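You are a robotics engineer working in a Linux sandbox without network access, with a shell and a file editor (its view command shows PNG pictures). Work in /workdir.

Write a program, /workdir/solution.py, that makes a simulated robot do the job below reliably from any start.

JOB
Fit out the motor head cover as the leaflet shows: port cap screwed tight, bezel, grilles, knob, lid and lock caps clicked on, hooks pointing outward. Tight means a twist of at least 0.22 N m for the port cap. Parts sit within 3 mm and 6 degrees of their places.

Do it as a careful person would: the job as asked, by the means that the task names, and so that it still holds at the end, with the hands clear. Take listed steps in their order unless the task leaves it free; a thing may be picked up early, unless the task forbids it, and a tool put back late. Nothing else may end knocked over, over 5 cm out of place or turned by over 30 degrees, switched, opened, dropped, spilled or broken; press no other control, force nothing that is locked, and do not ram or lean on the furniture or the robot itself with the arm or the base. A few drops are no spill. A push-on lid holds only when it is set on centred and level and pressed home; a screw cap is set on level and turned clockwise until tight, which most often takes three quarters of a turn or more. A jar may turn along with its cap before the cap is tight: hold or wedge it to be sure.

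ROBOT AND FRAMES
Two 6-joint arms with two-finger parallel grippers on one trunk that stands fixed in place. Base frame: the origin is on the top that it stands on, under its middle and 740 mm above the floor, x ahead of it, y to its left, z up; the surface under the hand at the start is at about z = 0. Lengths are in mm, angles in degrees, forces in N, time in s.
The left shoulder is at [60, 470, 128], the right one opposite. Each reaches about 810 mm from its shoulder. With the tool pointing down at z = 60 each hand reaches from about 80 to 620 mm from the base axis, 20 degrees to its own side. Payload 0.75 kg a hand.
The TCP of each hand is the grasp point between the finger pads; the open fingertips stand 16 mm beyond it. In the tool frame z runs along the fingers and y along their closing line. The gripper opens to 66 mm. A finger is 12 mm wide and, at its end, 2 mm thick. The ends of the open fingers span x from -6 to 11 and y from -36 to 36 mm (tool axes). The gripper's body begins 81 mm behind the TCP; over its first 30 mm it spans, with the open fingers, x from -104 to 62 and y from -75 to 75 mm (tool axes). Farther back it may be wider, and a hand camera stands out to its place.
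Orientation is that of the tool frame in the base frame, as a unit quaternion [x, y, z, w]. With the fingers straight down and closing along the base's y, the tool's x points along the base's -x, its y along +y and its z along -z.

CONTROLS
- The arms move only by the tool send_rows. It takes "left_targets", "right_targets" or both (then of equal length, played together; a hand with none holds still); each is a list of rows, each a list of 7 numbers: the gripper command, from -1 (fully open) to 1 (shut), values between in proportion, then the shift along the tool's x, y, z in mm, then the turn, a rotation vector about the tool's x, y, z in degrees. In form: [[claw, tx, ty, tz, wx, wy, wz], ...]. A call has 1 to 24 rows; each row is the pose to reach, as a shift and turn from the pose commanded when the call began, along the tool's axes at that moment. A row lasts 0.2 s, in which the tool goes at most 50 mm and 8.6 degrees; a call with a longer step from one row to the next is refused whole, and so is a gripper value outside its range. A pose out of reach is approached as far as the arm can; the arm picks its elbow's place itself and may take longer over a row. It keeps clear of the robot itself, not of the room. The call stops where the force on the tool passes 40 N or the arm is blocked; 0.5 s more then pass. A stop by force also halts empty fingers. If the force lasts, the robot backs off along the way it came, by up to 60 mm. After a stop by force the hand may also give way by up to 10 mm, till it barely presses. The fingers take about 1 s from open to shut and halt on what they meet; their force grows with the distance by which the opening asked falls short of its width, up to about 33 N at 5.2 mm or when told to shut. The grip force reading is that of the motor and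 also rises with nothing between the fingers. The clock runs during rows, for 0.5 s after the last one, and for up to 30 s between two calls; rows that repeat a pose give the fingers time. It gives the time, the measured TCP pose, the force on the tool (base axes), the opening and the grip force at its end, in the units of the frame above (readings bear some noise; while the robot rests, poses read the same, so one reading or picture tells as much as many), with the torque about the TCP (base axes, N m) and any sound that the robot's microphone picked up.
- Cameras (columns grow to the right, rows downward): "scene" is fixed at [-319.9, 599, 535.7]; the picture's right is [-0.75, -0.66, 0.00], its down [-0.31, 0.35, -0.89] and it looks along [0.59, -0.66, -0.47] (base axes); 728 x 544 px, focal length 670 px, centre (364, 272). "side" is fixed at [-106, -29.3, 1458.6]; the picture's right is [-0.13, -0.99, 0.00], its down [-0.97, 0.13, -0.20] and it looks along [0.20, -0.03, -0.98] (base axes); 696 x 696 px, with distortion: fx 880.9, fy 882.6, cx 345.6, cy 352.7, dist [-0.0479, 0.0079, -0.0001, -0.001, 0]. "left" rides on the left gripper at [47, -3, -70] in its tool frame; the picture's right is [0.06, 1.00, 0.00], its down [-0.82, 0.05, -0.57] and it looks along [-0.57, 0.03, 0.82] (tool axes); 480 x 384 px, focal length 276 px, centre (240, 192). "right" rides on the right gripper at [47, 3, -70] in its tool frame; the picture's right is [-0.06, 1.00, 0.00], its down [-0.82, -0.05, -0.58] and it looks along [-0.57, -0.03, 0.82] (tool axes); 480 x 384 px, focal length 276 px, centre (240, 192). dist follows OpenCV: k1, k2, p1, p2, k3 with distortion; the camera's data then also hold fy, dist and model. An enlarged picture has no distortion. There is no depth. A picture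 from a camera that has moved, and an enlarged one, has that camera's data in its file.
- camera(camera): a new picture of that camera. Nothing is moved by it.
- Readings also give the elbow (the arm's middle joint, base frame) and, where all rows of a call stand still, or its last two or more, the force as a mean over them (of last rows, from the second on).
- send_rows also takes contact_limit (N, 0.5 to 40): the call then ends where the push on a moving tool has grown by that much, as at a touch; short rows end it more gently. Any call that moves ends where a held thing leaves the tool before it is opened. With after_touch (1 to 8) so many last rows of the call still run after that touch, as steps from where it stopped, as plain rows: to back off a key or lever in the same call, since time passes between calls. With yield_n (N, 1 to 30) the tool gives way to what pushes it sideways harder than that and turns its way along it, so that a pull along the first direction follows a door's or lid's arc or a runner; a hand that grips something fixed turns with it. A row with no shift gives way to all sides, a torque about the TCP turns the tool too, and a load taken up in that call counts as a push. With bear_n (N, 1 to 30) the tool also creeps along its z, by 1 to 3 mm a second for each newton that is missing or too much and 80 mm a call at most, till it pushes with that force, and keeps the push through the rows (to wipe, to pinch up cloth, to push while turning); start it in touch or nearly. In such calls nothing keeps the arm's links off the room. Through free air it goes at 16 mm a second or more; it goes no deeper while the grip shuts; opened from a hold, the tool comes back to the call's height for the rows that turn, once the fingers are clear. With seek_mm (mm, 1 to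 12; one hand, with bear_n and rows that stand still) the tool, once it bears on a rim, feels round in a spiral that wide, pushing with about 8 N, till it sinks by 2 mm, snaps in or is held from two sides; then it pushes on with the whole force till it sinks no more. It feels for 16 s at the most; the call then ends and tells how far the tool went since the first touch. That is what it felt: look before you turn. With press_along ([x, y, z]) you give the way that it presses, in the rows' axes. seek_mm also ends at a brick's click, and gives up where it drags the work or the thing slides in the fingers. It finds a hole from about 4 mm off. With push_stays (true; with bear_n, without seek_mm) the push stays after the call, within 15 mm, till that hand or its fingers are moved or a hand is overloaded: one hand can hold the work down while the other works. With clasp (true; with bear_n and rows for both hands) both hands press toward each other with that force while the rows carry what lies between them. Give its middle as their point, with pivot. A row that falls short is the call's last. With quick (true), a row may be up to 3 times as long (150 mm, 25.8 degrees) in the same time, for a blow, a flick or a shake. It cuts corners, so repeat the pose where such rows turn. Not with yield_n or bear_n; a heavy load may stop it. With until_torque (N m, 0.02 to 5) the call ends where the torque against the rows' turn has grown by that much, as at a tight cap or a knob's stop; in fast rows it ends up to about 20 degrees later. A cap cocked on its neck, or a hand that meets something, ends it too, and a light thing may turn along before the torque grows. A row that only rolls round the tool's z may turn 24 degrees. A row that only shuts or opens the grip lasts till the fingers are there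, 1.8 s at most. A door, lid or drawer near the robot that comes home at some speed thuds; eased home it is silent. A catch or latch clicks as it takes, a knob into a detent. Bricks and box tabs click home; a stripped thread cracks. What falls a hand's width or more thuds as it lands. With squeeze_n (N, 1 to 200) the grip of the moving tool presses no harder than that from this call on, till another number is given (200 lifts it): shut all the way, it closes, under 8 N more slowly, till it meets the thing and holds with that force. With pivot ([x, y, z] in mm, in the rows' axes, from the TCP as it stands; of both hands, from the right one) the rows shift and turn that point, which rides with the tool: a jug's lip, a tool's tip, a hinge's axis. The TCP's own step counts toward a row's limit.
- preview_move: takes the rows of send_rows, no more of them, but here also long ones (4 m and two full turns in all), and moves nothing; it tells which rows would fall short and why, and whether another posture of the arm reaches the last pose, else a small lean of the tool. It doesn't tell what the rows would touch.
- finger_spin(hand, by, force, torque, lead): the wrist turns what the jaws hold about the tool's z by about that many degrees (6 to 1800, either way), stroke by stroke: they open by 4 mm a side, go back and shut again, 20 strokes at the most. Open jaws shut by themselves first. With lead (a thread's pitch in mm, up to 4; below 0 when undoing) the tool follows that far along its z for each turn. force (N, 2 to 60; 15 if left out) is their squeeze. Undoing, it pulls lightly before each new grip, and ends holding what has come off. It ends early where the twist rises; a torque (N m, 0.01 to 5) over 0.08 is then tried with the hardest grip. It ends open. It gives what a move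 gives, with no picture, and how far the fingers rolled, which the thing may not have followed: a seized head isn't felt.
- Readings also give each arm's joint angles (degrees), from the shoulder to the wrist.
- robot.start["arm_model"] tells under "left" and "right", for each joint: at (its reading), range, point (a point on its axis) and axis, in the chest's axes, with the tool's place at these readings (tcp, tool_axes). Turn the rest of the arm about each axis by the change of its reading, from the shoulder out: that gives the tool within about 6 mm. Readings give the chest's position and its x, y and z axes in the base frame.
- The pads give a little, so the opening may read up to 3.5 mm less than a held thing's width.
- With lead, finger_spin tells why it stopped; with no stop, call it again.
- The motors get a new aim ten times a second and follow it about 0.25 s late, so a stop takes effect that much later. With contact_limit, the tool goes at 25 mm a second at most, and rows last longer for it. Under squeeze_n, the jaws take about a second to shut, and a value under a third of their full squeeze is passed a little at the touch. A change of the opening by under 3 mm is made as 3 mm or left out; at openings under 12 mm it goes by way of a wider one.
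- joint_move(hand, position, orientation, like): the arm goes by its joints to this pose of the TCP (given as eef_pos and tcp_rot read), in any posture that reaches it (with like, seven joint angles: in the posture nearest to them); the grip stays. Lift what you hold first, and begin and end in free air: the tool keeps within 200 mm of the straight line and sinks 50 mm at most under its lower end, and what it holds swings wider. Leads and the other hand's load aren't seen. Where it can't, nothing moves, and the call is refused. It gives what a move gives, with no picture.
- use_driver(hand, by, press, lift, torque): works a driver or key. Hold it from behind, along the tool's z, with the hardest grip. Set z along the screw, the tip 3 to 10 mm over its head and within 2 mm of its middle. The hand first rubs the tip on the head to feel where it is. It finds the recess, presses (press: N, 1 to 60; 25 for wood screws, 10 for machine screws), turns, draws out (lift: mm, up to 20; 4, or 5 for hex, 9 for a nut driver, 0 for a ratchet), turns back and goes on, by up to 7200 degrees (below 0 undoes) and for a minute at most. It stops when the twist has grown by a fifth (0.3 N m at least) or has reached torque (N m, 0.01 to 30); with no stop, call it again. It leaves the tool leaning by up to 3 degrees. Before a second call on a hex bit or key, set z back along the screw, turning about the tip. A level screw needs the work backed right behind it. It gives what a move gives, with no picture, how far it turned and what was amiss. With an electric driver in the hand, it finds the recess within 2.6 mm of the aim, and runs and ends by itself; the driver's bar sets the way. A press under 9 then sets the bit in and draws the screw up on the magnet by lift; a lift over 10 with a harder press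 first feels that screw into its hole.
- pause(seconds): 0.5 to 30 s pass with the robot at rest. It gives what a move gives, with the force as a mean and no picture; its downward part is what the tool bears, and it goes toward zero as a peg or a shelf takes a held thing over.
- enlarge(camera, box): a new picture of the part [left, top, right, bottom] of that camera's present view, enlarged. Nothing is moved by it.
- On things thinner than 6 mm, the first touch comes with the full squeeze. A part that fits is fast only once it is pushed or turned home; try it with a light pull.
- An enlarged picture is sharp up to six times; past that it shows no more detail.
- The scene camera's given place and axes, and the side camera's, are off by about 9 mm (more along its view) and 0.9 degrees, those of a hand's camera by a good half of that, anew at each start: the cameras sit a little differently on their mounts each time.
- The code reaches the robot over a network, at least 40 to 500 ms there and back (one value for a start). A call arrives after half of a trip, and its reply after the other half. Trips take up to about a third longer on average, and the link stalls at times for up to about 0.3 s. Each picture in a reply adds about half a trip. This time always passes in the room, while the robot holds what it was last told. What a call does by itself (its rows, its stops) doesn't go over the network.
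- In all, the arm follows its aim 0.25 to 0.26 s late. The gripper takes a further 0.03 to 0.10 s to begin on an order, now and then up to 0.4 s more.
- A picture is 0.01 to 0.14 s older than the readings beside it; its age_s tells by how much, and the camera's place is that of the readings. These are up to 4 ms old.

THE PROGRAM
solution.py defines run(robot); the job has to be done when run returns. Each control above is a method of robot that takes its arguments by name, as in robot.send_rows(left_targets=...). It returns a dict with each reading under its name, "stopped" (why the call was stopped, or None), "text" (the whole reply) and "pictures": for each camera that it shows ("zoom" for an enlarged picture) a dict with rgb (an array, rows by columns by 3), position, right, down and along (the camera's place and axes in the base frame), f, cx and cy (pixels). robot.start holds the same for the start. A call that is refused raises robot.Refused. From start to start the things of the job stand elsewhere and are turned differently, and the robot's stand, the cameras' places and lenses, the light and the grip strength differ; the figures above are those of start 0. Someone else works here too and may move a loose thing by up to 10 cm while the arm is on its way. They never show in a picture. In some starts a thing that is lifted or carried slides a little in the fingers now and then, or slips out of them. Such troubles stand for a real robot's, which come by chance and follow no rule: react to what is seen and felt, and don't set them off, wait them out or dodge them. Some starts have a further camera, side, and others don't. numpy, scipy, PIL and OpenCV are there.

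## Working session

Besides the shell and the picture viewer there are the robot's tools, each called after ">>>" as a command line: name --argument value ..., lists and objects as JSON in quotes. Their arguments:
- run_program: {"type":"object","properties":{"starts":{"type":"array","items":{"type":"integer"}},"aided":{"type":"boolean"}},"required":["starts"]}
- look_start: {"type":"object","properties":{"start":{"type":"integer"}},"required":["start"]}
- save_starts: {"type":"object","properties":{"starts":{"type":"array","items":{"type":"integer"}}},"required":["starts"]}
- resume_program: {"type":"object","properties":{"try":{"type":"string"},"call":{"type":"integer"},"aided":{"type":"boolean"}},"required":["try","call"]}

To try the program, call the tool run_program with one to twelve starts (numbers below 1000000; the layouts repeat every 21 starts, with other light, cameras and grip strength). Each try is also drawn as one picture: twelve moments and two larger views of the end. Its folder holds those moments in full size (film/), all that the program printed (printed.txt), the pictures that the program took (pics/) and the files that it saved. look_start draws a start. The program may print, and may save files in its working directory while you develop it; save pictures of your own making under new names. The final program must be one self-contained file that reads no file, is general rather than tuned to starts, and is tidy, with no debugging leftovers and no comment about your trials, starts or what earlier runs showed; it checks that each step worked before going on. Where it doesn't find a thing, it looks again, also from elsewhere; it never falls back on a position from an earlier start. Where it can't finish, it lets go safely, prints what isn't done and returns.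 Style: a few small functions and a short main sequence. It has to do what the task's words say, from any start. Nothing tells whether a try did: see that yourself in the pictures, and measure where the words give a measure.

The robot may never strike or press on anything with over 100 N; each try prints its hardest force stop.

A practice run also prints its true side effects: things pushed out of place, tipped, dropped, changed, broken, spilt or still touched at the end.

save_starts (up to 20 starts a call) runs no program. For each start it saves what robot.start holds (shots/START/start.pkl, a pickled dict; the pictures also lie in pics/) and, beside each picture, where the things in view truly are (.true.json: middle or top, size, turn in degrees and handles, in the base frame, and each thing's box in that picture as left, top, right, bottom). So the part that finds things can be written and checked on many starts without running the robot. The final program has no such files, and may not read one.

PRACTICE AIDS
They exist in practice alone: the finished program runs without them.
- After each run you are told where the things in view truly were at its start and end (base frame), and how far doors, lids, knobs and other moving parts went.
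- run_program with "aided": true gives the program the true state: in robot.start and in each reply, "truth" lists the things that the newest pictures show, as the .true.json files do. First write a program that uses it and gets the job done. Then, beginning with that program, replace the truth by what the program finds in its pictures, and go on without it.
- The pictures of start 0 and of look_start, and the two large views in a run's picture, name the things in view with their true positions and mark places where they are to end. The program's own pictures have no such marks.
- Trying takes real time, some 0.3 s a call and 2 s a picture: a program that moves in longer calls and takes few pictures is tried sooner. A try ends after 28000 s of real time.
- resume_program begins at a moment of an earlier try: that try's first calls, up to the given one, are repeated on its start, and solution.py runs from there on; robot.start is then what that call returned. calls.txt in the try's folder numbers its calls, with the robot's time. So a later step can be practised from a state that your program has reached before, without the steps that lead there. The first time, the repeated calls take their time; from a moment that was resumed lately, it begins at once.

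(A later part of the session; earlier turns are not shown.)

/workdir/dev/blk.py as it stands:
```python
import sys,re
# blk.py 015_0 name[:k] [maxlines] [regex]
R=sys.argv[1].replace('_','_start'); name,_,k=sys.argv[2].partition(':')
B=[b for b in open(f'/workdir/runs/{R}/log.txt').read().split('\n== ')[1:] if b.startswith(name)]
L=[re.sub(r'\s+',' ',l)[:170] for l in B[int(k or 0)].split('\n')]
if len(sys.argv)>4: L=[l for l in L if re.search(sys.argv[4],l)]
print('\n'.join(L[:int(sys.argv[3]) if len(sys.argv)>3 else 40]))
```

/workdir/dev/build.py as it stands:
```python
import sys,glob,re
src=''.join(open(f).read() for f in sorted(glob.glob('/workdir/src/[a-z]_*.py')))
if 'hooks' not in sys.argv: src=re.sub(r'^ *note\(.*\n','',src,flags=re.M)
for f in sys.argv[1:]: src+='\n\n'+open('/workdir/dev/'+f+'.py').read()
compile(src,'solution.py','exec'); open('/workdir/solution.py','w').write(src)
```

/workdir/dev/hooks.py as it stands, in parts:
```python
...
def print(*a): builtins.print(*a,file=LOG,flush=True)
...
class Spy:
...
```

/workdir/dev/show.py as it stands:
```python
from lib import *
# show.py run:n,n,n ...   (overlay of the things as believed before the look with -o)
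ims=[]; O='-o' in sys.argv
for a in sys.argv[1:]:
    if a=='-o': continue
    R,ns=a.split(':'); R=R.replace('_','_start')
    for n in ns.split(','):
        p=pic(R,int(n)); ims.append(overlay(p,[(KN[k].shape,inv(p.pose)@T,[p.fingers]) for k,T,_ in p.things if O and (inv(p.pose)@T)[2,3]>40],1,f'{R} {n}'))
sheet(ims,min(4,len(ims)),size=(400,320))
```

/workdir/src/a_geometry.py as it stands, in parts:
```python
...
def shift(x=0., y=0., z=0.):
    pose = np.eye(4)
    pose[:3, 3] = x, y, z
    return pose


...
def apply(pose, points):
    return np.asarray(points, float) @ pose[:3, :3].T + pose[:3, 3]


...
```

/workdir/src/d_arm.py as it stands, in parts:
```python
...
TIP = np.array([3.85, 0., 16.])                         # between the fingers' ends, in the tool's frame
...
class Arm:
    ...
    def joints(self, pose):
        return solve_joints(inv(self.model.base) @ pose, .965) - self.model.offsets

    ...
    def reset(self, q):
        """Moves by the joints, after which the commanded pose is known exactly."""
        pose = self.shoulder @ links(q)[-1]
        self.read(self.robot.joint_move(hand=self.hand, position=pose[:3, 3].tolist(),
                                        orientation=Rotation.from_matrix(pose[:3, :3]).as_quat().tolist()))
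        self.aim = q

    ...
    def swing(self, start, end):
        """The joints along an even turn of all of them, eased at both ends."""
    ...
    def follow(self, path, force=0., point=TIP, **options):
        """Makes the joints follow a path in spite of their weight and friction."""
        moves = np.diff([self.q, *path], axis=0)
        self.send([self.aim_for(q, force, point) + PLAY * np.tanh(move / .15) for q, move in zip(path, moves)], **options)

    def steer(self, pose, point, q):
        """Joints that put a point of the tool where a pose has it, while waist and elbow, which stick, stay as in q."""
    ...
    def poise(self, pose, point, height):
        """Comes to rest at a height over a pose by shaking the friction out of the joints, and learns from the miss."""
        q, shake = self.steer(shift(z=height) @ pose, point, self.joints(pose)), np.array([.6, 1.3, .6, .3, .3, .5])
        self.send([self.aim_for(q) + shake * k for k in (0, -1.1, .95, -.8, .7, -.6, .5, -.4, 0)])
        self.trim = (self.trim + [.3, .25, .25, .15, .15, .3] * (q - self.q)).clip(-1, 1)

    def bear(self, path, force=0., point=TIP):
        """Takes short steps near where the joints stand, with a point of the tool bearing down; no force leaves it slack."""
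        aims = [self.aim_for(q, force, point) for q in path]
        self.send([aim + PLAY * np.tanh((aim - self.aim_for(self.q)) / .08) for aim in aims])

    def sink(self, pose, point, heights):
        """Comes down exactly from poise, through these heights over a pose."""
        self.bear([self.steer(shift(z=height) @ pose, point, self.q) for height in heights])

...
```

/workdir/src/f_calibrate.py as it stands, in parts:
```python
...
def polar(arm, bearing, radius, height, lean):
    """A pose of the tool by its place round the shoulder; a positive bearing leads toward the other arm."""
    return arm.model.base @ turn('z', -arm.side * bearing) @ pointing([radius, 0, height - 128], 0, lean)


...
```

```bash
cd /workdir && grep found runs/019*/log.txt | cut -c1-120; python3 dev/blk.py 019_0 seal 30; python3 dev/blk.py 019_0 port 80 | cut -c1-110; python3 dev/blk.py 019_1 port 80 turn | tail -12 | cut -c1-110
```

```text
runs/019_start0/log.txt:found 19 [array([-0.18,  0.01,  0.12]), array([-0.49, -0.64, -0.15])]
runs/019_start1/log.txt:found 19 [array([ 0.53, -0.27, -0.05]), array([0.63, 0.06, 0.02])]
runs/019_start16/log.txt:found 19 [array([ 0.09, -0.05,  0.25]), array([ 0.32, -0.05,  0.06])]
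runs/019_start16/log.txt:refound 0.5410101902872135
runs/019_start3/log.txt:found 19 [array([-0.77,  0.18,  0.24]), array([-0.74, -0.31, -0.38])]
seal right lean 10 27.6 t 143.6 122
 [98] track 0.73 [ 0.35 -0.75 -0.05 -0.1 0.03 0. ] z -0.7
 [101] track 0.70 [-0.19 0.07 0.32 -0.27 0.08 -0. ] z -0.4
 down [-0.45 0.7 -1.06]
 [105] refit 0.75 [-0.77 0.66 -0.49 -0.15 -0.12 1.71]
 [108] refit 0.35 [ 0.12 -0.12 -0.17 0.14 0.21 0.07]
 [108] refit 0.64 [-0.34 0.09 -0.18 0.29 4.48 0.9 ]
 [109] cover 0.78 n=202 [-0.59 0.09 -0.22] [-0.59 0.09 -0.22]
 poise [-1.25 0.34 -1.8 -0.5 -0.39 -0.26] [ 0.11 0.01 -0.02 -0. 0.03 0.13]
 stir 0.0 [ 0.18 -0.45 18.47 -0.15 -0.39 -0.21]
 stir 0.9 [ 0.14 -1.13 17.52 -0.23 -0.18 -0.13]
 touch [ 1.19 -0.09 18.5 ] 37.8
 press 2 [1.72 0.25 7.66] [-2.1, -0.9, 12.2]
 press 8 [ 1.19 -0.21 -0.05] [2.9, 3.0, 15.2]
 press 14 [ 1.2 -0.26 -0.25] [-1.6, -4.5, 18.5]
 press 19 [ 1.24 -0.16 -0.31] [-2.7, -5.5, 22.6]
 press 23 [ 1.24 -0.17 -0.41] [5.8, 4.0, 30.8]
 press 27 [ 1.29 -0.1 -0.45] [7.9, 6.3, 35.0]
 [128] refit 0.68 [-0.03 -0.26 -0.1 -0.34 -0.02 2.74]
 [128] refit 0.68 [-0.03 -0.27 -0.12 -0.42 -0.02 2.69]
 SEAT seal False [([56.0, 65.0], 0)]
port cap right lean 0 65.13814875952045 t 205.5 163
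 [130] track 0.49 [-0.37 -0.32 -0.97 0.03 -0.13 1.5 ] z 0.7
 [133] track 0.55 [ 0.28 -0.43 -0.82 -0.06 -0.12 -0. ] z -0.1
 down [ 0.06 -0.82 0.53]
 [137] refit 0.55 [ 0.03 -0.84 0.08 0.05 -0.22 -0.08]
 [140] refit 0.66 [-0.03 0.01 0.06 -0.02 0.01 0. ]
 [140] refit 0.66 [-0.03 0.01 0.07 -0.04 0.02 -0. ]
 [141] cover 0.70 n=255 [ 0.46 -0.17 0.03] [-0.13 -0.08 -0.2 ]
 poise [ 0.7 -1.11 -2.12 -0.5 -1.12 -0.25] [0.06 0.02 0. 0.03 0.11 0.1 ]
 stir 0.0 [ 0.13 -0.34 7.56 0.07 -0.13 0.05]
 turn 15 [ 0.13 -0.26 7.53 -0.02 -0.16 0.28] [0.07, 0.05, 0.09] [-1.3, -2.1, 1.6] 0.67
 turn 30 [ 0.51 -0.14 7.27 0.07 -0.12 -0. ] [0.45, -0.1, 0.13] [-2.8, -3.9, -0.5] 0.42
 turn 45 [ 0.31 -0.1 7.21 0.07 -0.02 0.25] [0.58, -0.19, 0.15] [-0.5, -2.4, -0.7] 0.67
 turn 60 [ 0.29 -0.03 6.93 -0.06 0.03 0.27] [0.55, -0.28, 0.15] [-0.3, -1.2, 1.8] 0.62
 turn 75 [ 0.44 0.2 6.8 -0.09 -0.15 0.34] [0.24, 0.0, 0.11] [2.0, 2.0, 3.8] 0.60
 turn 90 [ 0.4 0.65 6.63 -0.12 -0.16 0.27] [0.45, -0.38, 0.13] [2.3, 2.1, 4.3] 0.51
 CAP [{'name': 'port seal', 'centre': [390.0, -100.0, 61.0], 'size': [46.0, 46.0, 9.0], 'yaw': -4.0, 'tilt': 0
 turn 105 [ 0.54 0.37 4.82 0.14 -0.22 0.37] [-0.14, 0.35, 0.09] [-2.4, -4.3, 2.3] 0.83
 turn 120 [ 0.06 -0.04 4.67 -0.01 -0.12 -0.2 ] [-0.19, 0.67, 0.08] [-0.7, -3.0, 2.1] 0.25
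 turn 135 [-0.12 -0.15 4.75 -0.01 -0.11 -0.04] [0.22, 0.03, 0.12] [-3.5, -6.1, 1.2] 0.43
 turn 150 [-0.03 -0.3 4.43 -0.05 -0.24 0.15] [0.11, 0.32, 0.15] [-1.8, -3.4, 0.6] 0.67
 turn 165 [-0.32 -0.67 4.09 -0.09 -0.31 0.02] [-0.01, 0.24, 0.1] [-0.3, -2.4, 2.2] 0.57
 turn 180 [-0.25 -0.55 3.89 -0.09 -0.32 -0.04] [0.47, 0.08, 0.13] [-1.3, -2.7, 0.2] 0.45
 turn 195 [-0.61 -0.8 3.98 0.02 0.07 -0.09] [0.07, 0.34, 0.12] [0.3, -0.4, 6.2] 0.40
 turn 210 [-0.11 -1.01 3.57 -0.05 0.02 -0.01] [0.42, -0.03, 0.14] [0.3, -2.9, 1.1] 0.45
 turn 225 [-0.01 -1.22 3.7 -0.05 0.06 0.2 ] [0.47, -0.15, 0.13] [-1.3, -3.1, 1.1] 0.70
 turn 240 [ 0.17 -1.01 3.4 -0.12 -0.03 0.04] [0.29, -0.05, 0.09] [0.6, -0.4, 2.7] 0.45
 turn 255 [ 0.76 -1. 2.97 -0.17 -0.21 0.19] [0.22, 0.03, 0.09] [0.9, 0.3, 3.2] 0.53
 turn 270 [ 0.84 -0.92 2.8 -0.09 -0.18 -0.04] [-0.02, 0.02, 0.11] [2.8, 3.1, 4.5] 0.34
 CAP [{'name': 'port seal', 'centre': [390.0, -101.0, 61.0], 'size': [46.0, 46.0, 9.0], 'yaw': -4.0, 'tilt': 0
 turn 285 [ 0.75 1.12 1.68 0.41 -0.36 -0.08] [-0.02, 0.46, 0.06] [-3.9, -5.3, 2.1] 0.43
 turn 300 [ 0.13 1.33 1.69 0.59 -0.15 0.06] [0.21, 0.02, 0.1] [-5.9, -9.1, 2.6] 0.55
 turn 315 [-0.21 1.06 1.33 0.33 0. 0.19] [-0.07, 0.61, 0.09] [-2.0, -5.2, 2.0] 0.63
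 turn 330 [-0.76 0.59 1.36 0.1 -0.13 0.05] [-0.03, 0.5, 0.06] [0.6, 0.1, 3.4] 0.57
 turn 345 [-0.88 0.23 1.07 0.09 0.06 0.13] [0.19, 0.36, 0.12] [-3.1, -4.9, 1.6] 0.57
 turn 360 [-1. 0.3 0.83 0.23 0.12 0.04] [0.3, 0.34, 0.13] [-1.3, -3.0, 2.3] 0.55
 turn 375 [-0.77 -0.41 0.7 0.12 0.05 -0.01] [0.3, 0.08, 0.1] [-2.9, -3.4, -0.5] 0.50
 turn 390 [-0.44 -0.31 0.71 0.05 0.05 -0.1 ] [0.49, 0.06, 0.14] [-2.2, -3.5, 1.0] 0.35
 turn 405 [-0.36 -0.76 0.43 0. 0.13 0.32] [0.47, -0.15, 0.13] [0.9, -0.2, 2.7] 0.79
 turn 420 [-0.26 -0.57 0.13 -0.08 0.04 0.37] [0.53, -0.2, 0.15] [2.0, 1.8, 3.2] 0.75
 turn 435 [ 0.14 -0.63 0. -0.1 -0.12 0.1 ] [-0.03, 0.25, 0.12] [5.5, 5.0, 5.6] 0.43
 turn 450 [-0.02 -0.85 -0.13 -0.4 -0.03 0.26] [0.41, -0.46, 0.17] [-0.5, -2.9, -0.1] 0.53
 CAP [{'name': 'port seal', 'centre': [389.0, -101.0, 61.0], 'size': [46.0, 46.0, 9.0], 'yaw': -4.0, 'tilt': 0
 turn 465 [ 0.85 -0.15 0.55 -0.12 0.04 0.27] [0.08, 0.02, 0.08] [-4.1, -6.3, 3.0] 0.47
 turn 480 [ 0.57 0.14 0.69 0.12 -0.01 0.03] [0.07, -0.15, 0.06] [-2.4, -4.0, 1.0] 0.29
 turn 495 [ 0.49 0.42 0.24 -0.06 0.05 0.17] [0.11, 0.22, 0.12] [-3.0, -5.2, 2.1] 0.37
 turn 510 [0.43 0.41 0.17 0.06 0.04 0.16] [0.03, 0.34, 0.08] [-2.7, -4.9, 1.4] 0.41
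 turn 525 [-0.02 0.38 0.16 0.01 0.11 0.06] [0.15, 0.43, 0.12] [-2.5, -3.8, 1.2] 0.31
 turn 540 [-0.01 0.13 -0.13 0.05 -0.01 0.15] [0.39, 0.04, 0.09] [-3.3, -6.8, 0.2] 0.48
 turn 555 [ 0.23 0.09 -0.22 0.09 -0.07 0.17] [0.29, 0.28, 0.12] [1.2, 0.7, 1.7] 0.54
 turn 570 [-0.25 0.18 -0.48 0.07 0.09 0.15] [0.56, 0.05, 0.14] [-1.4, -4.7, 0.1] 0.49
 turn 585 [-0.1 -0.11 -0.65 0.02 0.15 0.37] [0.49, -0.22, 0.13] [-0.5, -1.4, 1.9] 0.73
 turn 600 [ 0.11 0.15 -0.75 -0.11 0.12 0.2 ] [0.71, -0.34, 0.16] [-1.1, -2.6, 0.2] 0.49
 turn 615 [ 0.1 0.3 -0.97 -0.17 -0.06 0.48] [0.33, -0.12, 0.13] [3.6, 3.3, 5.9] 0.66
 turn 630 [-0.23 0.06 -1.14 -0.3 -0.06 0.31] [0.48, -0.45, 0.17] [1.2, 1.4, 2.9] 0.47
 CAP [{'name': 'port seal', 'centre': [390.0, -100.0, 61.0], 'size': [46.0, 46.0, 9.0], 'yaw': -4.0, 'tilt': 0
 turn 645 [ 0.01 -0.21 1.83 -0.32 -0.12 0.04] [0.01, -0.13, 0.12] [-2.2, -4.4, 3.9] 0.46
 turn 660 [ 0.16 -0.19 1.68 0.14 0.09 0.04] [-0.04, 0.05, 0.04] [-0.4, -0.5, 3.2] 0.28
 turn 675 [0.13 0.03 1.47 0.1 0.04 0.17] [0.22, -0.27, 0.12] [-4.3, -6.5, 0.5] 0.46
 turn 690 [ 0. 0.26 1.13 -0.05 -0.02 0.42] [-0.01, 0.54, 0.11] [-2.8, -2.9, 0.9] 0.70
 turn 705 [0.11 0.5 1.28 0.08 0.05 0.22] [0.01, 0.44, 0.11] [-2.6, -2.5, 2.2] 0.50
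 turn 720 [-0.23 0.48 0.98 0.07 0. 0.37] [0.37, -0.04, 0.15] [-3.5, -5.5, -0.1] 0.68
 turn 735 [-0.13 -0.75 0.57 -0.45 0.04 1.56] [0.1, 0.06, 0.73] [-0.7, -3.1, 2.9] 1.63
 [233] refit 0.69 [-2.01 0.65 -0.39 -0.01 -0.08 7.21]
 [233] refit 0.19 [-2.41 1.56 2.55 -1.36 -1.34 -3.51]
 SEAT port cap False [([56.0, 65.0], 0), ([65.0, 87.0], 0)]
 turn 570 [ 0.07 -1.01 3.94 -0.26 -0.15 -0.13] [0.35, -0.1, 0.07] [-5.4, -10.0, 1.5] 0.17
 turn 585 [ 0.29 -1.03 3.7 -0.15 0.27 0.14] [-0.13, -0.03, 0.09] [-4.3, -5.5, 3.6] 0.66
 turn 600 [ 0.63 -1.1 3.89 -0.21 -0.04 0.15] [0.1, 0.01, 0.12] [-6.5, -7.6, 0.4] 0.57
 turn 615 [ 1. -0.85 3.62 -0.29 -0.05 0.13] [0.37, -0.28, 0.12] [-9.0, -10.0, 1.2] 0.60
 turn 630 [ 1.12 -0.56 3.43 -0.06 -0.12 0.08] [0.45, -0.26, 0.12] [-7.8, -9.6, 1.1] 0.49
 turn 645 [-0.03 -0.46 7.36 -0.22 -0.02 0.03] [-0.01, -0.06, 0.11] [7.2, 6.8, 7.3] 0.37
 turn 660 [ 0.17 -0.54 7.13 -0. 0.13 0.4 ] [0.05, -0.26, 0.1] [6.6, 7.7, 4.8] 0.73
 turn 675 [ 0.24 -0.64 7. 0.02 -0.02 0.29] [-0.04, -0.3, 0.11] [7.5, 7.6, 5.1] 0.71
 turn 690 [ 0.59 -0.53 7.02 -0.05 0.07 -0.01] [0.03, 0.04, 0.07] [6.3, 5.9, 2.6] 0.34
 turn 705 [ 0.63 -0.57 6.84 -0.07 -0.03 0.19] [0.04, 0.02, 0.06] [5.3, 4.8, 1.1] 0.59
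 turn 720 [ 0.42 -0.54 6.77 -0.09 -0.1 0.37] [-0.29, -0.03, 0.1] [3.4, 3.4, 4.0] 0.78
 turn 735 [ 0.71 -0.98 6.71 -0.28 -0.08 1.12] [0.1, 0.02, 0.55] [-4.0, -6.5, -0.1] 1.53
```

```bash
cd /workdir; for s in 3 16; do grep -E "^==|ERR|SEAT|heard|stopped|Trouble|Refus" runs/019_start$s/log.txt | cut -c1-150; python3 dev/blk.py 019_$s port 300 'turn|CAP' | awk 'NR%7==0' | cut -c1-100 | tail -14;  python3 dev/blk.py 019_$s port 300 'turn' | tail -2; done; grep CAP runs/019_start16/log.txt | sed 's/.*port cap//' | cut -c1-130 | head -8
```

```text
== seal right lean 20 27.6 t 151.4 123
   SEAT seal False [([56.0, 65.0], 0)]
== port cap right lean 30 65.13814875952045 t 220.7 169
   SEAT port cap False [([56.0, 65.0], 0), ([66.0, 88.0], 0)]
== filter left lean 25 61.2 t 84.9 410
ERR e "solution.py", line 1363, in do
    raise Trouble(f'the {self.thing.kind.name} does not sit in the fingers')
<run_path>.Trouble: the filter does not sit in the fingers
== filter left lean 25 61.2 t 570.4 423
   SEAT filter False [([56.0, 76.0], 0), ([0.0, 20.0], 0)]
 turn 90 [-0.56 0.94 5.34 -0.19 0.46 -0.19] [0.25, 0.37, 0.09] [8.0, 8.2, 4.4] 0.38
 turn 180 [-0.67 1.71 5.66 0.27 0.12 -0.07] [0.17, 0.17, 0.12] [9.4, 10.4, 4.5] 0.27
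 turn 270 [ 0.18 0.86 7.91 -0.01 0.11 0.16] [-0.01, 0.26, 0.12] [10.2, 10.3, 3.2] 0.64
 turn 360 [ 0.06 1.57 10.09 0.38 0.17 0.33] [0.12, -0.05, 0.08] [6.4, 6.0, 2.8] 0.89
 turn 450 [ 0.76 2.64 9.37 0.28 0.2 -0.1 ] [0.02, 0.06, 0.12] [10.3, 11.1, 3.2] 0.46
 turn 540 [ 0.38 2.79 8.92 0.19 0.65 -0.33] [0.14, 0.27, 0.12] [11.3, 11.6, 2.8] 0.51
 turn 630 [ 0.74 1.24 15.02 0.07 0.13 0.37] [0.0, 0.02, 0.06] [8.7, 10.0, 3.9] 1.02
 turn 720 [ 1.45 1.44 14.87 -0.12 -0.17 0.01] [0.02, 0.01, 0.11] [8.3, 9.0, 6.0] 0.46
 turn 810 [ 1.73 1.64 14.96 -0.02 -0.29 0.12] [-0.04, 0.0, 0.06] [8.6, 9.7, 4.4] 0.53
 turn 900 [ 1.96 1.85 14.82 0.21 -0.25 -0.08] [-0.05, 0.06, 0.09] [8.5, 8.7, 4.7] 0.31
 turn 990 [ 1.21 0.98 14.9 -0.26 -0.28 0.25] [0.0, 0.04, 0.05] [9.6, 9.4, 3.7] 0.58
 turn 1080 [ 3.1 1.59 14.74 -0.08 -0.39 -0.04] [-0.05, 0.02, 0.1] [7.3, 8.3, 5.2] 0.35
 turn 1170 [ 3.23 1.76 14.84 -0.08 -0.4 -0.05] [0.01, 0.02, 0.07] [9.4, 8.9, 3.8] 0.39
 turn 1215 [ 1.43 5.19 14.89 0.49 -0.25 -0.28] [0.03, 0.0, 0.07] [-4.9, -11.7, 2.6] 0.30
 turn 1230 [-0.5 5.1 15.05 0.34 -0.37 -0.17] [-0.02, 0.01, 0.12] [-4.1, -11.4, 1.2] 0.82
== seal right lean 20 27.6 t 130.8 112
   SEAT seal False [([56.0, 65.0], 0)]
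== port cap right lean 5 65.13814875952045 t 190.8 151
   SEAT port cap False [([56.0, 65.0], 0), ([69.0, 91.0], 0)]
== filter right lean 10 61.2 t 445.3 339
ERR st); break
    raise Trouble(f'the {thing.kind.name} is not where it was')
<run_path>.Trouble: the filter is not where it was
== filter right lean 10 61.2 t 475.4 359
   SEAT filter False [([56.0, 76.0], 0), ([0.0, 20.0], 0)]
 CAP [{'name': 'port seal', 'centre': [440.0, -50.0, 61.0], 'size': [46.0, 46.0, 9.0], 'yaw': 27.0, 
 turn 195 [-0.48 -1.6 12.22 -0.23 0.15 0.17] [0.24, 0.11, 0.11] [-6.7, -9.9, -0.6] 0.56
 turn 285 [-0.19 0.99 13.11 0.42 0.09 0.25] [-0.12, 0.13, 0.1] [7.5, 7.1, 7.0] 0.49
 turn 390 [ 0.45 -2.74 11.9 -0.3 0.56 -0.02] [0.34, 0.09, 0.1] [-8.4, -11.3, 1.4] 0.67
 turn 480 [-0.04 -1.26 14.01 -0.05 -0.04 0.25] [0.0, 0.06, 0.1] [10.7, 9.8, 5.3] 0.67
 turn 585 [ 5.33 -3.18 13.98 -0.19 -0.27 -0.29] [0.06, 0.04, 0.09] [-4.9, -9.8, 1.9] 0.55
 turn 675 [ 0.29 -2.26 14.07 -0.03 -0.08 0.07] [-0.02, 0.04, 0.11] [10.2, 8.5, 6.1] 0.55
 turn 780 [ 5.24 -1.22 14.06 -0.33 -0.3 -0.25] [0.05, 0.03, 0.12] [-6.9, -10.1, 1.9] 0.53
 turn 870 [ 0.56 -2.78 13.99 -0.15 -0.01 0.16] [-0.03, 0.07, 0.09] [10.3, 8.6, 5.0] 0.62
 turn 975 [ 5.17 -0.49 14.16 -0.12 -0.41 -0.45] [0.06, -0.01, 0.1] [-7.5, -9.3, 1.2] 0.21
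 turn 1065 [ 1.1 -3.68 13.95 -0.46 -0.26 -0.07] [-0.02, 0.1, 0.08] [9.8, 7.3, 6.5] 0.38
 turn 1170 [ 6.04 0.66 14.09 -0.25 -0.39 -0.28] [0.08, 0.07, 0.1] [-8.5, -11.9, 2.9] 0.53
 turn 1260 [ 1.83 -4.36 14.33 -0.26 -0.2 -0.27] [0.09, -0.09, 0.09] [-0.6, -2.2, 0.5] 0.33
 turn 1290 [ 2.56 -2.99 14.24 -0.34 -0.07 0.09] [0.02, 0.04, 0.12] [-5.8, -8.0, 1.5] 0.65
 turn 1305 [ 3.5 -2. 14.28 -0.3 -0.4 -0.03] [-0.04, 0.13, 0.12] [-1.7, -5.2, 2.8] 0.46
', 'centre': [440.0, -50.0, 85.0], 'size': [44.0, 44.0, 22.0], 'yaw': -150.0, 'tilt': 4, 'foot_top_z': [72.0, 98.0]}]
', 'centre': [440.0, -52.0, 82.0], 'size': [44.0, 44.0, 22.0], 'yaw': 29.0, 'tilt': 0, 'foot_top_z': [71.0, 93.0]}]
', 'centre': [440.0, -52.0, 80.0], 'size': [44.0, 44.0, 22.0], 'yaw': -151.0, 'tilt': 0, 'foot_top_z': [69.0, 91.0]}]
', 'centre': [440.0, -52.0, 80.0], 'size': [44.0, 44.0, 22.0], 'yaw': -151.0, 'tilt': 0, 'foot_top_z': [69.0, 91.0]}]
', 'centre': [443.0, -49.0, 80.0], 'size': [44.0, 44.0, 22.0], 'yaw': -150.0, 'tilt': 0, 'foot_top_z': [69.0, 91.0]}]
', 'centre': [443.0, -48.0, 80.0], 'size': [44.0, 44.0, 22.0], 'yaw': -150.0, 'tilt': 0, 'foot_top_z': [69.0, 91.0]}]
', 'centre': [441.0, -52.0, 80.0], 'size': [44.0, 44.0, 22.0], 'yaw': -152.0, 'tilt': 0, 'foot_top_z': [69.0, 91.0]}]
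```

```bash
cd /workdir && python3 dev/blk.py 019_16 port 28 | cut -c1-110; grep -h "down" runs/019*/log.txt | tr -d '\n'; echo; python3 dev/blk.py 019_3 filter 12;  python3 dev/blk.py 019_3 filter:1 16; grep -h "poise" runs/019*/log.txt; grep -h -A1 "poise" runs/019*/log.txt | grep stir
```

```text
port cap right lean 5 65.13814875952045 t 190.8 151
 [131] track 0.44 [-1.06 0.19 -1.35 0.03 -0.16 -0.55] z -0.4
 [134] track 0.45 [-0.18 0.56 -1.08 0.14 0.05 0.03] z -1.5
 down [1.42 0.42 0.59]
 [138] refit 0.42 [0.45 0.22 0.24 0.19 0.08 0.01]
 [141] refit 0.16 [-0.44 -0.12 -0.41 0.24 0.15 -0.22]
 [141] refit 0.51 [-0.13 0.02 -2.01 -0.12 1.34 -1.61]
 [142] cover 0.62 n=216 [-0.86 -0.25 -0.27] [-0.41 -0.07 -0.16]
 poise [ 0.32 -0.59 0.46 0.2 -0.93 0.06] [ 0.05 0.19 -0.41 -0.02 0.2 0.11]
 stir 0.0 [-0.45 0.02 9.09 0.03 0.22 0.06]
 turn 15 [-0.3 -0.24 8.55 -0.12 0.28 0.32] [0.05, 0.0, 0.08] [-6.7, -9.3, -0.7] 0.73
 turn 30 [-0.23 -0.07 8.42 0.03 0.3 0.16] [0.06, 0.07, 0.1] [-8.2, -9.1, 1.8] 0.63
 turn 45 [-0.3 0.24 8.38 -0.03 0.23 0.14] [0.06, 0.06, 0.13] [-8.4, -8.5, 2.1] 0.56
 turn 60 [-0.48 0.08 8.42 -0.27 -0.14 0.21] [0.1, 0.08, 0.08] [-7.9, -9.2, 0.4] 0.50
 turn 75 [-0.9 0.06 8.45 0.16 0.02 -0. ] [0.15, 0.09, 0.06] [-5.4, -6.2, 1.6] 0.23
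 turn 90 [-1.09 0.09 8.57 -0.06 -0.13 0.11] [0.11, 0.06, 0.09] [-8.6, -9.1, 1.9] 0.39
 CAP [{'name': 'port seal', 'centre': [440.0, -50.0, 61.0], 'size': [46.0, 46.0, 9.0], 'yaw': 27.0, 'tilt': 0,
 turn 105 [ 0.86 -1.1 13.23 -0.65 -0.33 -0. ] [0.1, -0.01, 0.12] [6.5, 6.6, 5.8] 0.30
 turn 120 [ 1.05 -0.94 13.22 -0.2 -0.2 0.41] [-0.01, -0.07, 0.12] [9.6, 10.6, 5.2] 0.72
 turn 135 [ 1.29 -0.51 13.08 -0.17 -0.14 0.38] [0.12, -0.04, 0.14] [8.9, 8.1, 4.3] 0.65
 turn 150 [ 1.12 -0.33 12.71 -0.08 0.03 0.48] [-0.09, -0.03, 0.13] [10.2, 10.1, 3.9] 0.76
 turn 165 [ 1.35 0.16 12.61 0.02 -0.33 0.31] [-0.06, -0.01, 0.13] [9.5, 8.8, 5.9] 0.63
 turn 180 [-0.95 -1.34 12.36 -0.19 0.24 0.03] [-0.01, 0.3, 0.05] [4.1, 3.0, 6.6] 0.39
 turn 195 [-0.48 -1.6 12.22 -0.23 0.15 0.17] [0.24, 0.11, 0.11] [-6.7, -9.9, -0.6] 0.56
 turn 210 [ 0.07 -1.52 12.09 -0.24 0.3 -0.04] [0.25, 0.11, 0.13] [-5.9, -9.5, 3.3] 0.44
 turn 225 [ 0.61 -1.09 11.95 -0.23 0.13 -0.09] [-0.06, 0.19, 0.11] [-2.3, -3.0, 5.2] 0.36
 turn 240 [ 0.91 -1.14 11.74 -0.26 0.15 0.5 ] [0.07, -0.01, 0.17] [-8.5, -10.2, 1.0] 0.98
 turn 255 [ 1.23 -0.74 11.54 -0.28 0.07 0.22] [0.39, -0.18, 0.1] [-9.7, -10.3, 0.7] 0.71
    down [-0.45  0.7  -1.06]    down [ 0.06 -0.82  0.53]    down [-0.29 -0.52 -0.58]    down [-0.44 -0.25 -1.02]    down [-1.51 -0.28 -1.44]    down [-0.98  0.18  0.03]    down [-0.66  0.89 -0.89]    down [1.42 0.42 0.59]    down [ 0.32 -1.45 -2.17]    down [-0.01 -0.29 -0.39]    down [-1.12  0.08 -0.04]    down [0.39 0.08 2.46]    down [ 1.74 -0.94  5.45]
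filter left lean 25 61.2 t 84.9 410
 [342] track 0.49 [ 0.34 0.35 -1.15 -0.09 0.03 -0.46] z -1.4
 [345] track 0.52 [ 0.14 -0.1 0.49 0.26 0. 0.15] z -0.9
 down [0.39 0.08 2.46]
 [349] refit 0.37 [-0.73 -4.27 -1.42 0.15 -0.12 0.04]
ERR e "solution.py", line 1363, in do
 hold=take(world,thing,P); DATA['tag']='hand '+k.name
 File "solution.py", line 1255, in take
 arm.hold.check([.5, 1.5, .3, .3, .3, 2])
 ~~~~~~~~~~~~~~^^^^^^^^^^^^^^^^^^^^^^^^^^
 File "solution.py", line 1189, in check
 raise Trouble(f'the {self.thing.kind.name} does not sit in the fingers')
filter left lean 25 61.2 t 570.4 423
 [354] track 0.54 [ 6.91 -1.07 -0.82 0.01 -0.03 -0.05] z -1.6
 [357] track 0.53 [-0.07 -0.39 0.6 0.23 0.04 0.06] z -1.0
 down [ 1.74 -0.94 5.45]
 [361] refit 0.49 [ 1.01 2.39 -0.14 0.06 -0.34 0.19]
 [364] refit 0.57 [-0.46 -0.02 0.43 0.03 0.08 -0. ]
 [364] refit 0.59 [-0.58 -0.02 0.56 0.06 0.14 0.01]
 [365] cover 0.42 n=370 [-0.71 -3.32 -0.74] [-1.04 -2.71 -0.95]
 poise [-1.2 2.28 3.61 1.02 1.06 -0.22] [-0.01 -0.08 0.05 0.05 0.14 -0.11]
 stir 0.0 [ 0.47 -0.66 8.18 -0.49 -0.6 0.19]
 stir 0.0 [ 0.07 -0.16 3.9 -0.09 -0.02 -0.16]
 press 3 [-0.18 0.51 -0.49] [0.6, 0.7, 7.6]
 [374] refit 0.69 [ 0.09 -0.58 -0.1 0.01 0.16 -0.07]
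 [374] refit 0.70 [ 0.09 -0.62 -0.07 -0.02 0.16 -0.07]
 SEAT filter False [([56.0, 76.0], 0), ([0.0, 20.0], 0)]
447.3559875488281
    poise [-1.25  0.34 -1.8  -0.5  -0.39 -0.26] [ 0.11  0.01 -0.02 -0.    0.03  0.13]
    poise [ 0.7  -1.11 -2.12 -0.5  -1.12 -0.25] [0.06 0.02 0.   0.03 0.11 0.1 ]
    poise [ 3.86 -1.23 -1.78 -0.69  0.24  0.16] [ 0.05  0.1  -0.22  0.03  0.25  0.01]
    poise [ 0.3   0.28 -0.77  0.22 -0.67  0.14] [-0.   -0.03  0.13 -0.   -0.04  0.02]
    poise [-0.72  0.23  0.15  0.07 -0.61  0.19] [ 0.01 -0.    0.17 -0.01 -0.13  0.09]
    poise [ 0.08  0.99  2.73  1.06 -0.59  0.03] [ 0.03 -0.01  0.02  0.01 -0.07  0.07]
    poise [-0.44 -0.85 -1.15 -0.45 -0.57  0.18] [ 0.05 -0.02  0.   -0.02  0.03  0.13]
    poise [ 0.32 -0.59  0.46  0.2  -0.93  0.06] [ 0.05  0.19 -0.41 -0.02  0.2   0.11]
    poise [-1.27  1.2   1.76 -0.47  0.43  0.06] [ 0.01  0.08  0.03  0.02  0.12 -0.09]
    poise [-0.71  1.6  -4.97 -0.09  0.04  0.07] [ 0.11  0.03  0.    0.01 -0.03  0.1 ]
    poise [ 0.16  0.8  -3.12  0.47  0.72 -0.25] [ 0.06 -0.04  0.1  -0.02  0.01  0.06]
    poise [-1.2   2.28  3.61  1.02  1.06 -0.22] [-0.01 -0.08  0.05  0.05  0.14 -0.11]
    stir 0.0 [ 0.18 -0.45 18.47 -0.15 -0.39 -0.21]
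    stir 0.0 [ 0.13 -0.34  7.56  0.07 -0.13  0.05]
    stir 0.0 [-0.19  0.46  7.8   0.44  0.94 -0.03]
    stir 0.0 [ 0.57  0.29 19.11 -0.08 -0.03 -0.23]
    stir 0.0 [-0.34  0.24  8.48 -0.05  0.18 -0.25]
    stir 0.0 [ 0.33 -0.11  8.   -0.09 -0.    0.  ]
    stir 0.0 [-0.4   0.7  18.56  0.33 -0.23 -0.32]
    stir 0.0 [-0.45  0.02  9.09  0.03  0.22  0.06]
    stir 0.0 [ 0.25  0.15  8.18  0.08 -0.61  0.04]
    stir 0.0 [-0.71 -0.77 18.37 -0.2  -0.36 -0.27]
    stir 0.0 [-0.17  0.81  9.99  0.3   0.32  0.06]
    stir 0.0 [ 0.47 -0.66  8.18 -0.49 -0.6   0.19]
```

```bash
cd /workdir && sed -n 150,160p runs/019_start16/calls.txt | cut -c1-400; cd dev; python3 show.py -o 019_3:345,349,357,361
```

```text
150 221.7 s send_rows
151 221.7 s camera
152 222.8 s send_rows
153 224.2 s send_rows
154 229.7 s send_rows
155 233.0 s send_rows
156 235.4 s send_rows
157 236.7 s send_rows
158 237.5 s send_rows
159 239.0 s send_rows
160 240.2 s send_rows
```

View /workdir/pics/m.png

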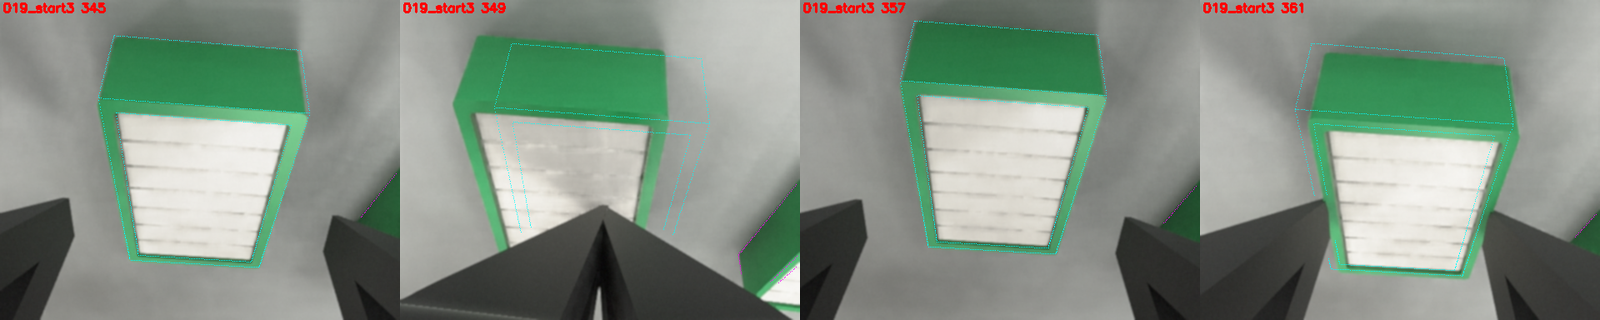

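```bash
cd /workdir/dev && cat > x11.py <<'E'
def run(robot):
    robot=Spy(robot); arms=[Arm(robot,h) for h in('left','right')]
    for arm in arms:
        arm.reset(arm.joints(shift(z=20)@arm.tool)); arm.follow(arm.swing(arm.tool,polar(arm,5,270,200,-25))); print(arm.hand)
        for r,lean in((200,0),(350,0),(480,0),(550,0),(630,25)):
          pose=polar(arm,-5,r,100,lean)
          for rep in range(2):
            arm.trim[:]=0
            arm.follow(arm.swing(arm.tool,shift(z=20)@pose)); q=arm.steer(shift(z=12)@pose,TIP,arm.joints(pose)); arm.poise(pose,TIP,12); e0=(q-arm.q); arm.trim[:]=0; out=[]
            for hs in((10,8,6,4,3),(1.5,0,0)):
                q=arm.steer(shift(z=hs[-1])@pose,TIP,arm.q); arm.sink(pose,TIP,hs); out.append((q-arm.q)[1:3])
            z=apply(arm.tool,TIP)-apply(pose,TIP); q=arm.q; arm.bear([arm.q]); arm.bear([arm.q]*3)
            print(r,'poise',e0[[0,1,2,4]],'sink',*out,z,'slack',(q-arm.q)[1:3])
        arm.follow(arm.swing(arm.tool,polar(arm,5,270,200,-25)))
E
python3 build.py hooks x11
```

```text
(no output)
```

>>> run_program --starts '[0,3,16]'

```text
start 0: the program crashed; ended at 75 s after 51 calls; force stops 1, the hardest at 48 N; side effects: none; picture: runs/020_start0/film.png
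truly, at the start (base frame, mm): red rocker switch middle [98.0, 34.0, 14.0], turned -77.0 degrees; green rocker switch middle [203.0, 176.0, 14.0], turned -89.0 degrees; pilot lens middle [257.0, 166.0, 12.0], turned -80.0 degrees; speed controller middle [164.0, 278.0, 16.0], turned -77.0 degrees; tool outlet middle [92.0, 270.0, 15.0], turned -79.0 degrees; port seal middle [204.0, -535.0, 5.0], turned -110.0 degrees; cover handle middle [424.0, 185.0, 30.0], turned -103.0 degrees; exhaust filter middle [150.0, -328.0, 10.0], turned -99.0 degrees; cord hook middle [432.0, -372.0, 21.0], turned 81.0 degrees; exhaust filter middle [49.0, -317.0, 10.0], turned -54.0 degrees; cord hook middle [426.0, -440.0, 21.0], turned -72.0 degrees; switch bezel middle [326.0, 213.0, 11.0], turned -92.0 degrees; speed knob middle [250.0, 208.0, 8.0], turned -115.0 degrees; outlet lid middle [143.0, 205.0, 7.0], turned -102.0 degrees; port cap middle [433.0, -503.0, 11.0], turned -72.0 degrees; exhaust grille middle [267.0, -345.0, 12.0], turned -72.0 degrees
truly, at the end (base frame, mm): red rocker switch middle [98.0, 34.0, 14.0], turned -77.0 degrees; green rocker switch middle [203.0, 176.0, 14.0], turned -89.0 degrees; pilot lens middle [257.0, 166.0, 12.0], turned -80.0 degrees; speed controller middle [164.0, 278.0, 16.0], turned -77.0 degrees; tool outlet middle [92.0, 270.0, 15.0], turned -79.0 degrees; port seal middle [204.0, -535.0, 5.0], turned -110.0 degrees; cover handle middle [424.0, 185.0, 30.0], turned -103.0 degrees; exhaust filter middle [150.0, -328.0, 10.0], turned -99.0 degrees; cord hook middle [432.0, -372.0, 21.0], turned 81.0 degrees; exhaust filter middle [49.0, -317.0, 10.0], turned -54.0 degrees; cord hook middle [426.0, -440.0, 21.0], turned -72.0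 degrees; switch bezel middle [326.0, 213.0, 11.0], turned -92.0 degrees; speed knob middle [250.0, 208.0, 8.0], turned -115.0 degrees; outlet lid middle [143.0, 205.0, 7.0], turned -102.0 degrees; port cap middle [433.0, -503.0, 11.0], turned -72.0 degrees; exhaust grille middle [267.0, -345.0, 12.0], turned -72.0 degrees
Traceback (most recent call last):
  File "solution.py", line 1344, in run
    arm.follow(arm.swing(arm.tool,shift(z=20)@pose)); q=arm.steer(shift(z=12)@pose,TIP,arm.joints(pose)); arm.poise(pose,TIP,12); e0=(q-arm.q); arm.trim[:]=0; out=[]
    ~~~~~~~~~~^^^^^^^^^^^^^^^^^^^^^^^^^^^^^^^^^^^^^^
  File "solution.py", line 596, in follow
    self.send([self.aim_for(q, force, point) + PLAY * np.tanh(move / .15) for q, move in zip(path, moves)], **options)
    ~~~~~~~~~^^^^^^^^^^^^^^^^^^^^^^^^^^^^^^^^^^^^^^^^^^^^^^^^^^^^^^^^^^^^^^^^^^^^^^^^^^^^^^^^^^^^^^^^^^^^^^^^^^^^^^^^^
  File "solution.py", line 576, in send
    raise Trouble(self.reply['stopped'] or 'a move fell short')
<run_path>.Trouble: stopped in row 4 (left hand): the force on the tool passed its limit at 48 N (the readings are from after the stop); the commanded pose is now the measured one

start 3: the program ran to its end; ended at 195 s after 126 calls; force stops 0; side effects: none; picture: runs/020_start3/film.png
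truly, at the start (base frame, mm): red rocker switch middle [224.0, 254.0, 14.0], turned -68.0 degrees; green rocker switch middle [334.0, 241.0, 14.0], turned -83.0 degrees; pilot lens middle [278.0, 264.0, 12.0], turned -69.0 degrees; speed controller middle [135.0, 265.0, 16.0], turned -119.0 degrees; tool outlet middle [362.0, 484.0, 15.0], turned -127.0 degrees; port seal middle [173.0, -348.0, 5.0], turned -57.0 degrees; cover handle middle [467.0, 392.0, 30.0], turned -104.0 degrees; exhaust filter middle [163.0, -190.0, 10.0], turned -100.0 degrees; cord hook middle [460.0, -214.0, 21.0], turned 104.0 degrees; exhaust filter middle [232.0, -220.0, 10.0], turned -107.0 degrees; cord hook middle [568.0, -246.0, 21.0], turned -98.0 degrees; switch bezel middle [371.0, 360.0, 11.0], turned -92.0 degrees; speed knob middle [246.0, 338.0, 8.0], turned -85.0 degrees; outlet lid middle [190.0, 342.0, 7.0], turned -73.0 degrees; port cap middle [328.0, -359.0, 11.0], turned -93.0 degrees; exhaust grille middle [309.0, -188.0, 12.0], turned -94.0 degrees
truly, at the end (base frame, mm): red rocker switch middle [224.0, 254.0, 14.0], turned -68.0 degrees; green rocker switch middle [334.0, 241.0, 14.0], turned -83.0 degrees; pilot lens middle [278.0, 264.0, 12.0], turned -69.0 degrees; speed controller middle [135.0, 265.0, 16.0], turned -119.0 degrees; tool outlet middle [362.0, 484.0, 15.0], turned -127.0 degrees; port seal middle [173.0, -348.0, 5.0], turned -57.0 degrees; cover handle middle [467.0, 392.0, 30.0], turned -104.0 degrees; exhaust filter middle [163.0, -190.0, 10.0], turned -100.0 degrees; cord hook middle [460.0, -214.0, 21.0], turned 104.0 degrees; exhaust filter middle [232.0, -220.0, 10.0], turned -107.0 degrees; cord hook middle [568.0, -246.0, 21.0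], turned -98.0 degrees; switch bezel middle [371.0, 360.0, 11.0], turned -92.0 degrees; speed knob middle [246.0, 338.0, 8.0], turned -85.0 degrees; outlet lid middle [190.0, 342.0, 7.0], turned -73.0 degrees; port cap middle [328.0, -359.0, 11.0], turned -93.0 degrees; exhaust grille middle [309.0, -188.0, 12.0], turned -94.0 degrees

start 16: the program ran to its end; ended at 178 s after 126 calls; force stops 0; side effects: none; picture: runs/020_start16/film.png
truly, at the start (base frame, mm): red rocker switch middle [239.0, 179.0, 14.0], turned -84.0 degrees; green rocker switch middle [226.0, 229.0, 14.0], turned -104.0 degrees; pilot lens middle [252.0, 127.0, 12.0], turned -79.0 degrees; speed controller middle [136.0, 276.0, 16.0], turned -100.0 degrees; tool outlet middle [160.0, 212.0, 15.0], turned -74.0 degrees; port seal middle [115.0, -346.0, 5.0], turned -76.0 degrees; cover handle middle [446.0, 250.0, 30.0], turned -98.0 degrees; exhaust filter middle [160.0, -261.0, 10.0], turned -104.0 degrees; cord hook middle [447.0, -240.0, 21.0], turned 90.0 degrees; exhaust filter middle [237.0, -304.0, 10.0], turned -121.0 degrees; cord hook middle [437.0, -370.0, 21.0], turned -79.0 degrees; switch bezel middle [371.0, 237.0, 11.0], turned -87.0 degrees; speed knob middle [295.0, 232.0, 8.0], turned -76.0 degrees; outlet lid middle [282.0, 296.0, 7.0], turned -90.0 degrees; port cap middle [388.0, -444.0, 11.0], turned -93.0 degrees; exhaust grille middle [325.0, -285.0, 12.0], turned -88.0 degrees
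truly, at the end (base frame, mm): red rocker switch middle [239.0, 179.0, 14.0], turned -84.0 degrees; green rocker switch middle [226.0, 229.0, 14.0], turned -104.0 degrees; pilot lens middle [252.0, 127.0, 12.0], turned -79.0 degrees; speed controller middle [136.0, 276.0, 16.0], turned -100.0 degrees; tool outlet middle [160.0, 212.0, 15.0], turned -74.0 degrees; port seal middle [115.0, -346.0, 5.0], turned -76.0 degrees; cover handle middle [446.0, 250.0, 30.0], turned -98.0 degrees; exhaust filter middle [160.0, -261.0, 10.0], turned -104.0 degrees; cord hook middle [447.0, -240.0, 21.0], turned 90.0 degrees; exhaust filter middle [237.0, -304.0, 10.0], turned -121.0 degrees; cord hook middle [437.0, -370.0, 21.0], turned -79.0 degrees; switch bezel middle [371.0, 237.0, 11.0], turned -87.0 degrees; speed knob middle [295.0, 232.0, 8.0], turned -76.0 degrees; outlet lid middle [282.0, 296.0, 7.0], turned -90.0 degrees; port cap middle [388.0, -444.0, 11.0], turned -93.0 degrees; exhaust grille middle [325.0, -285.0, 12.0], turned -88.0 degrees
```

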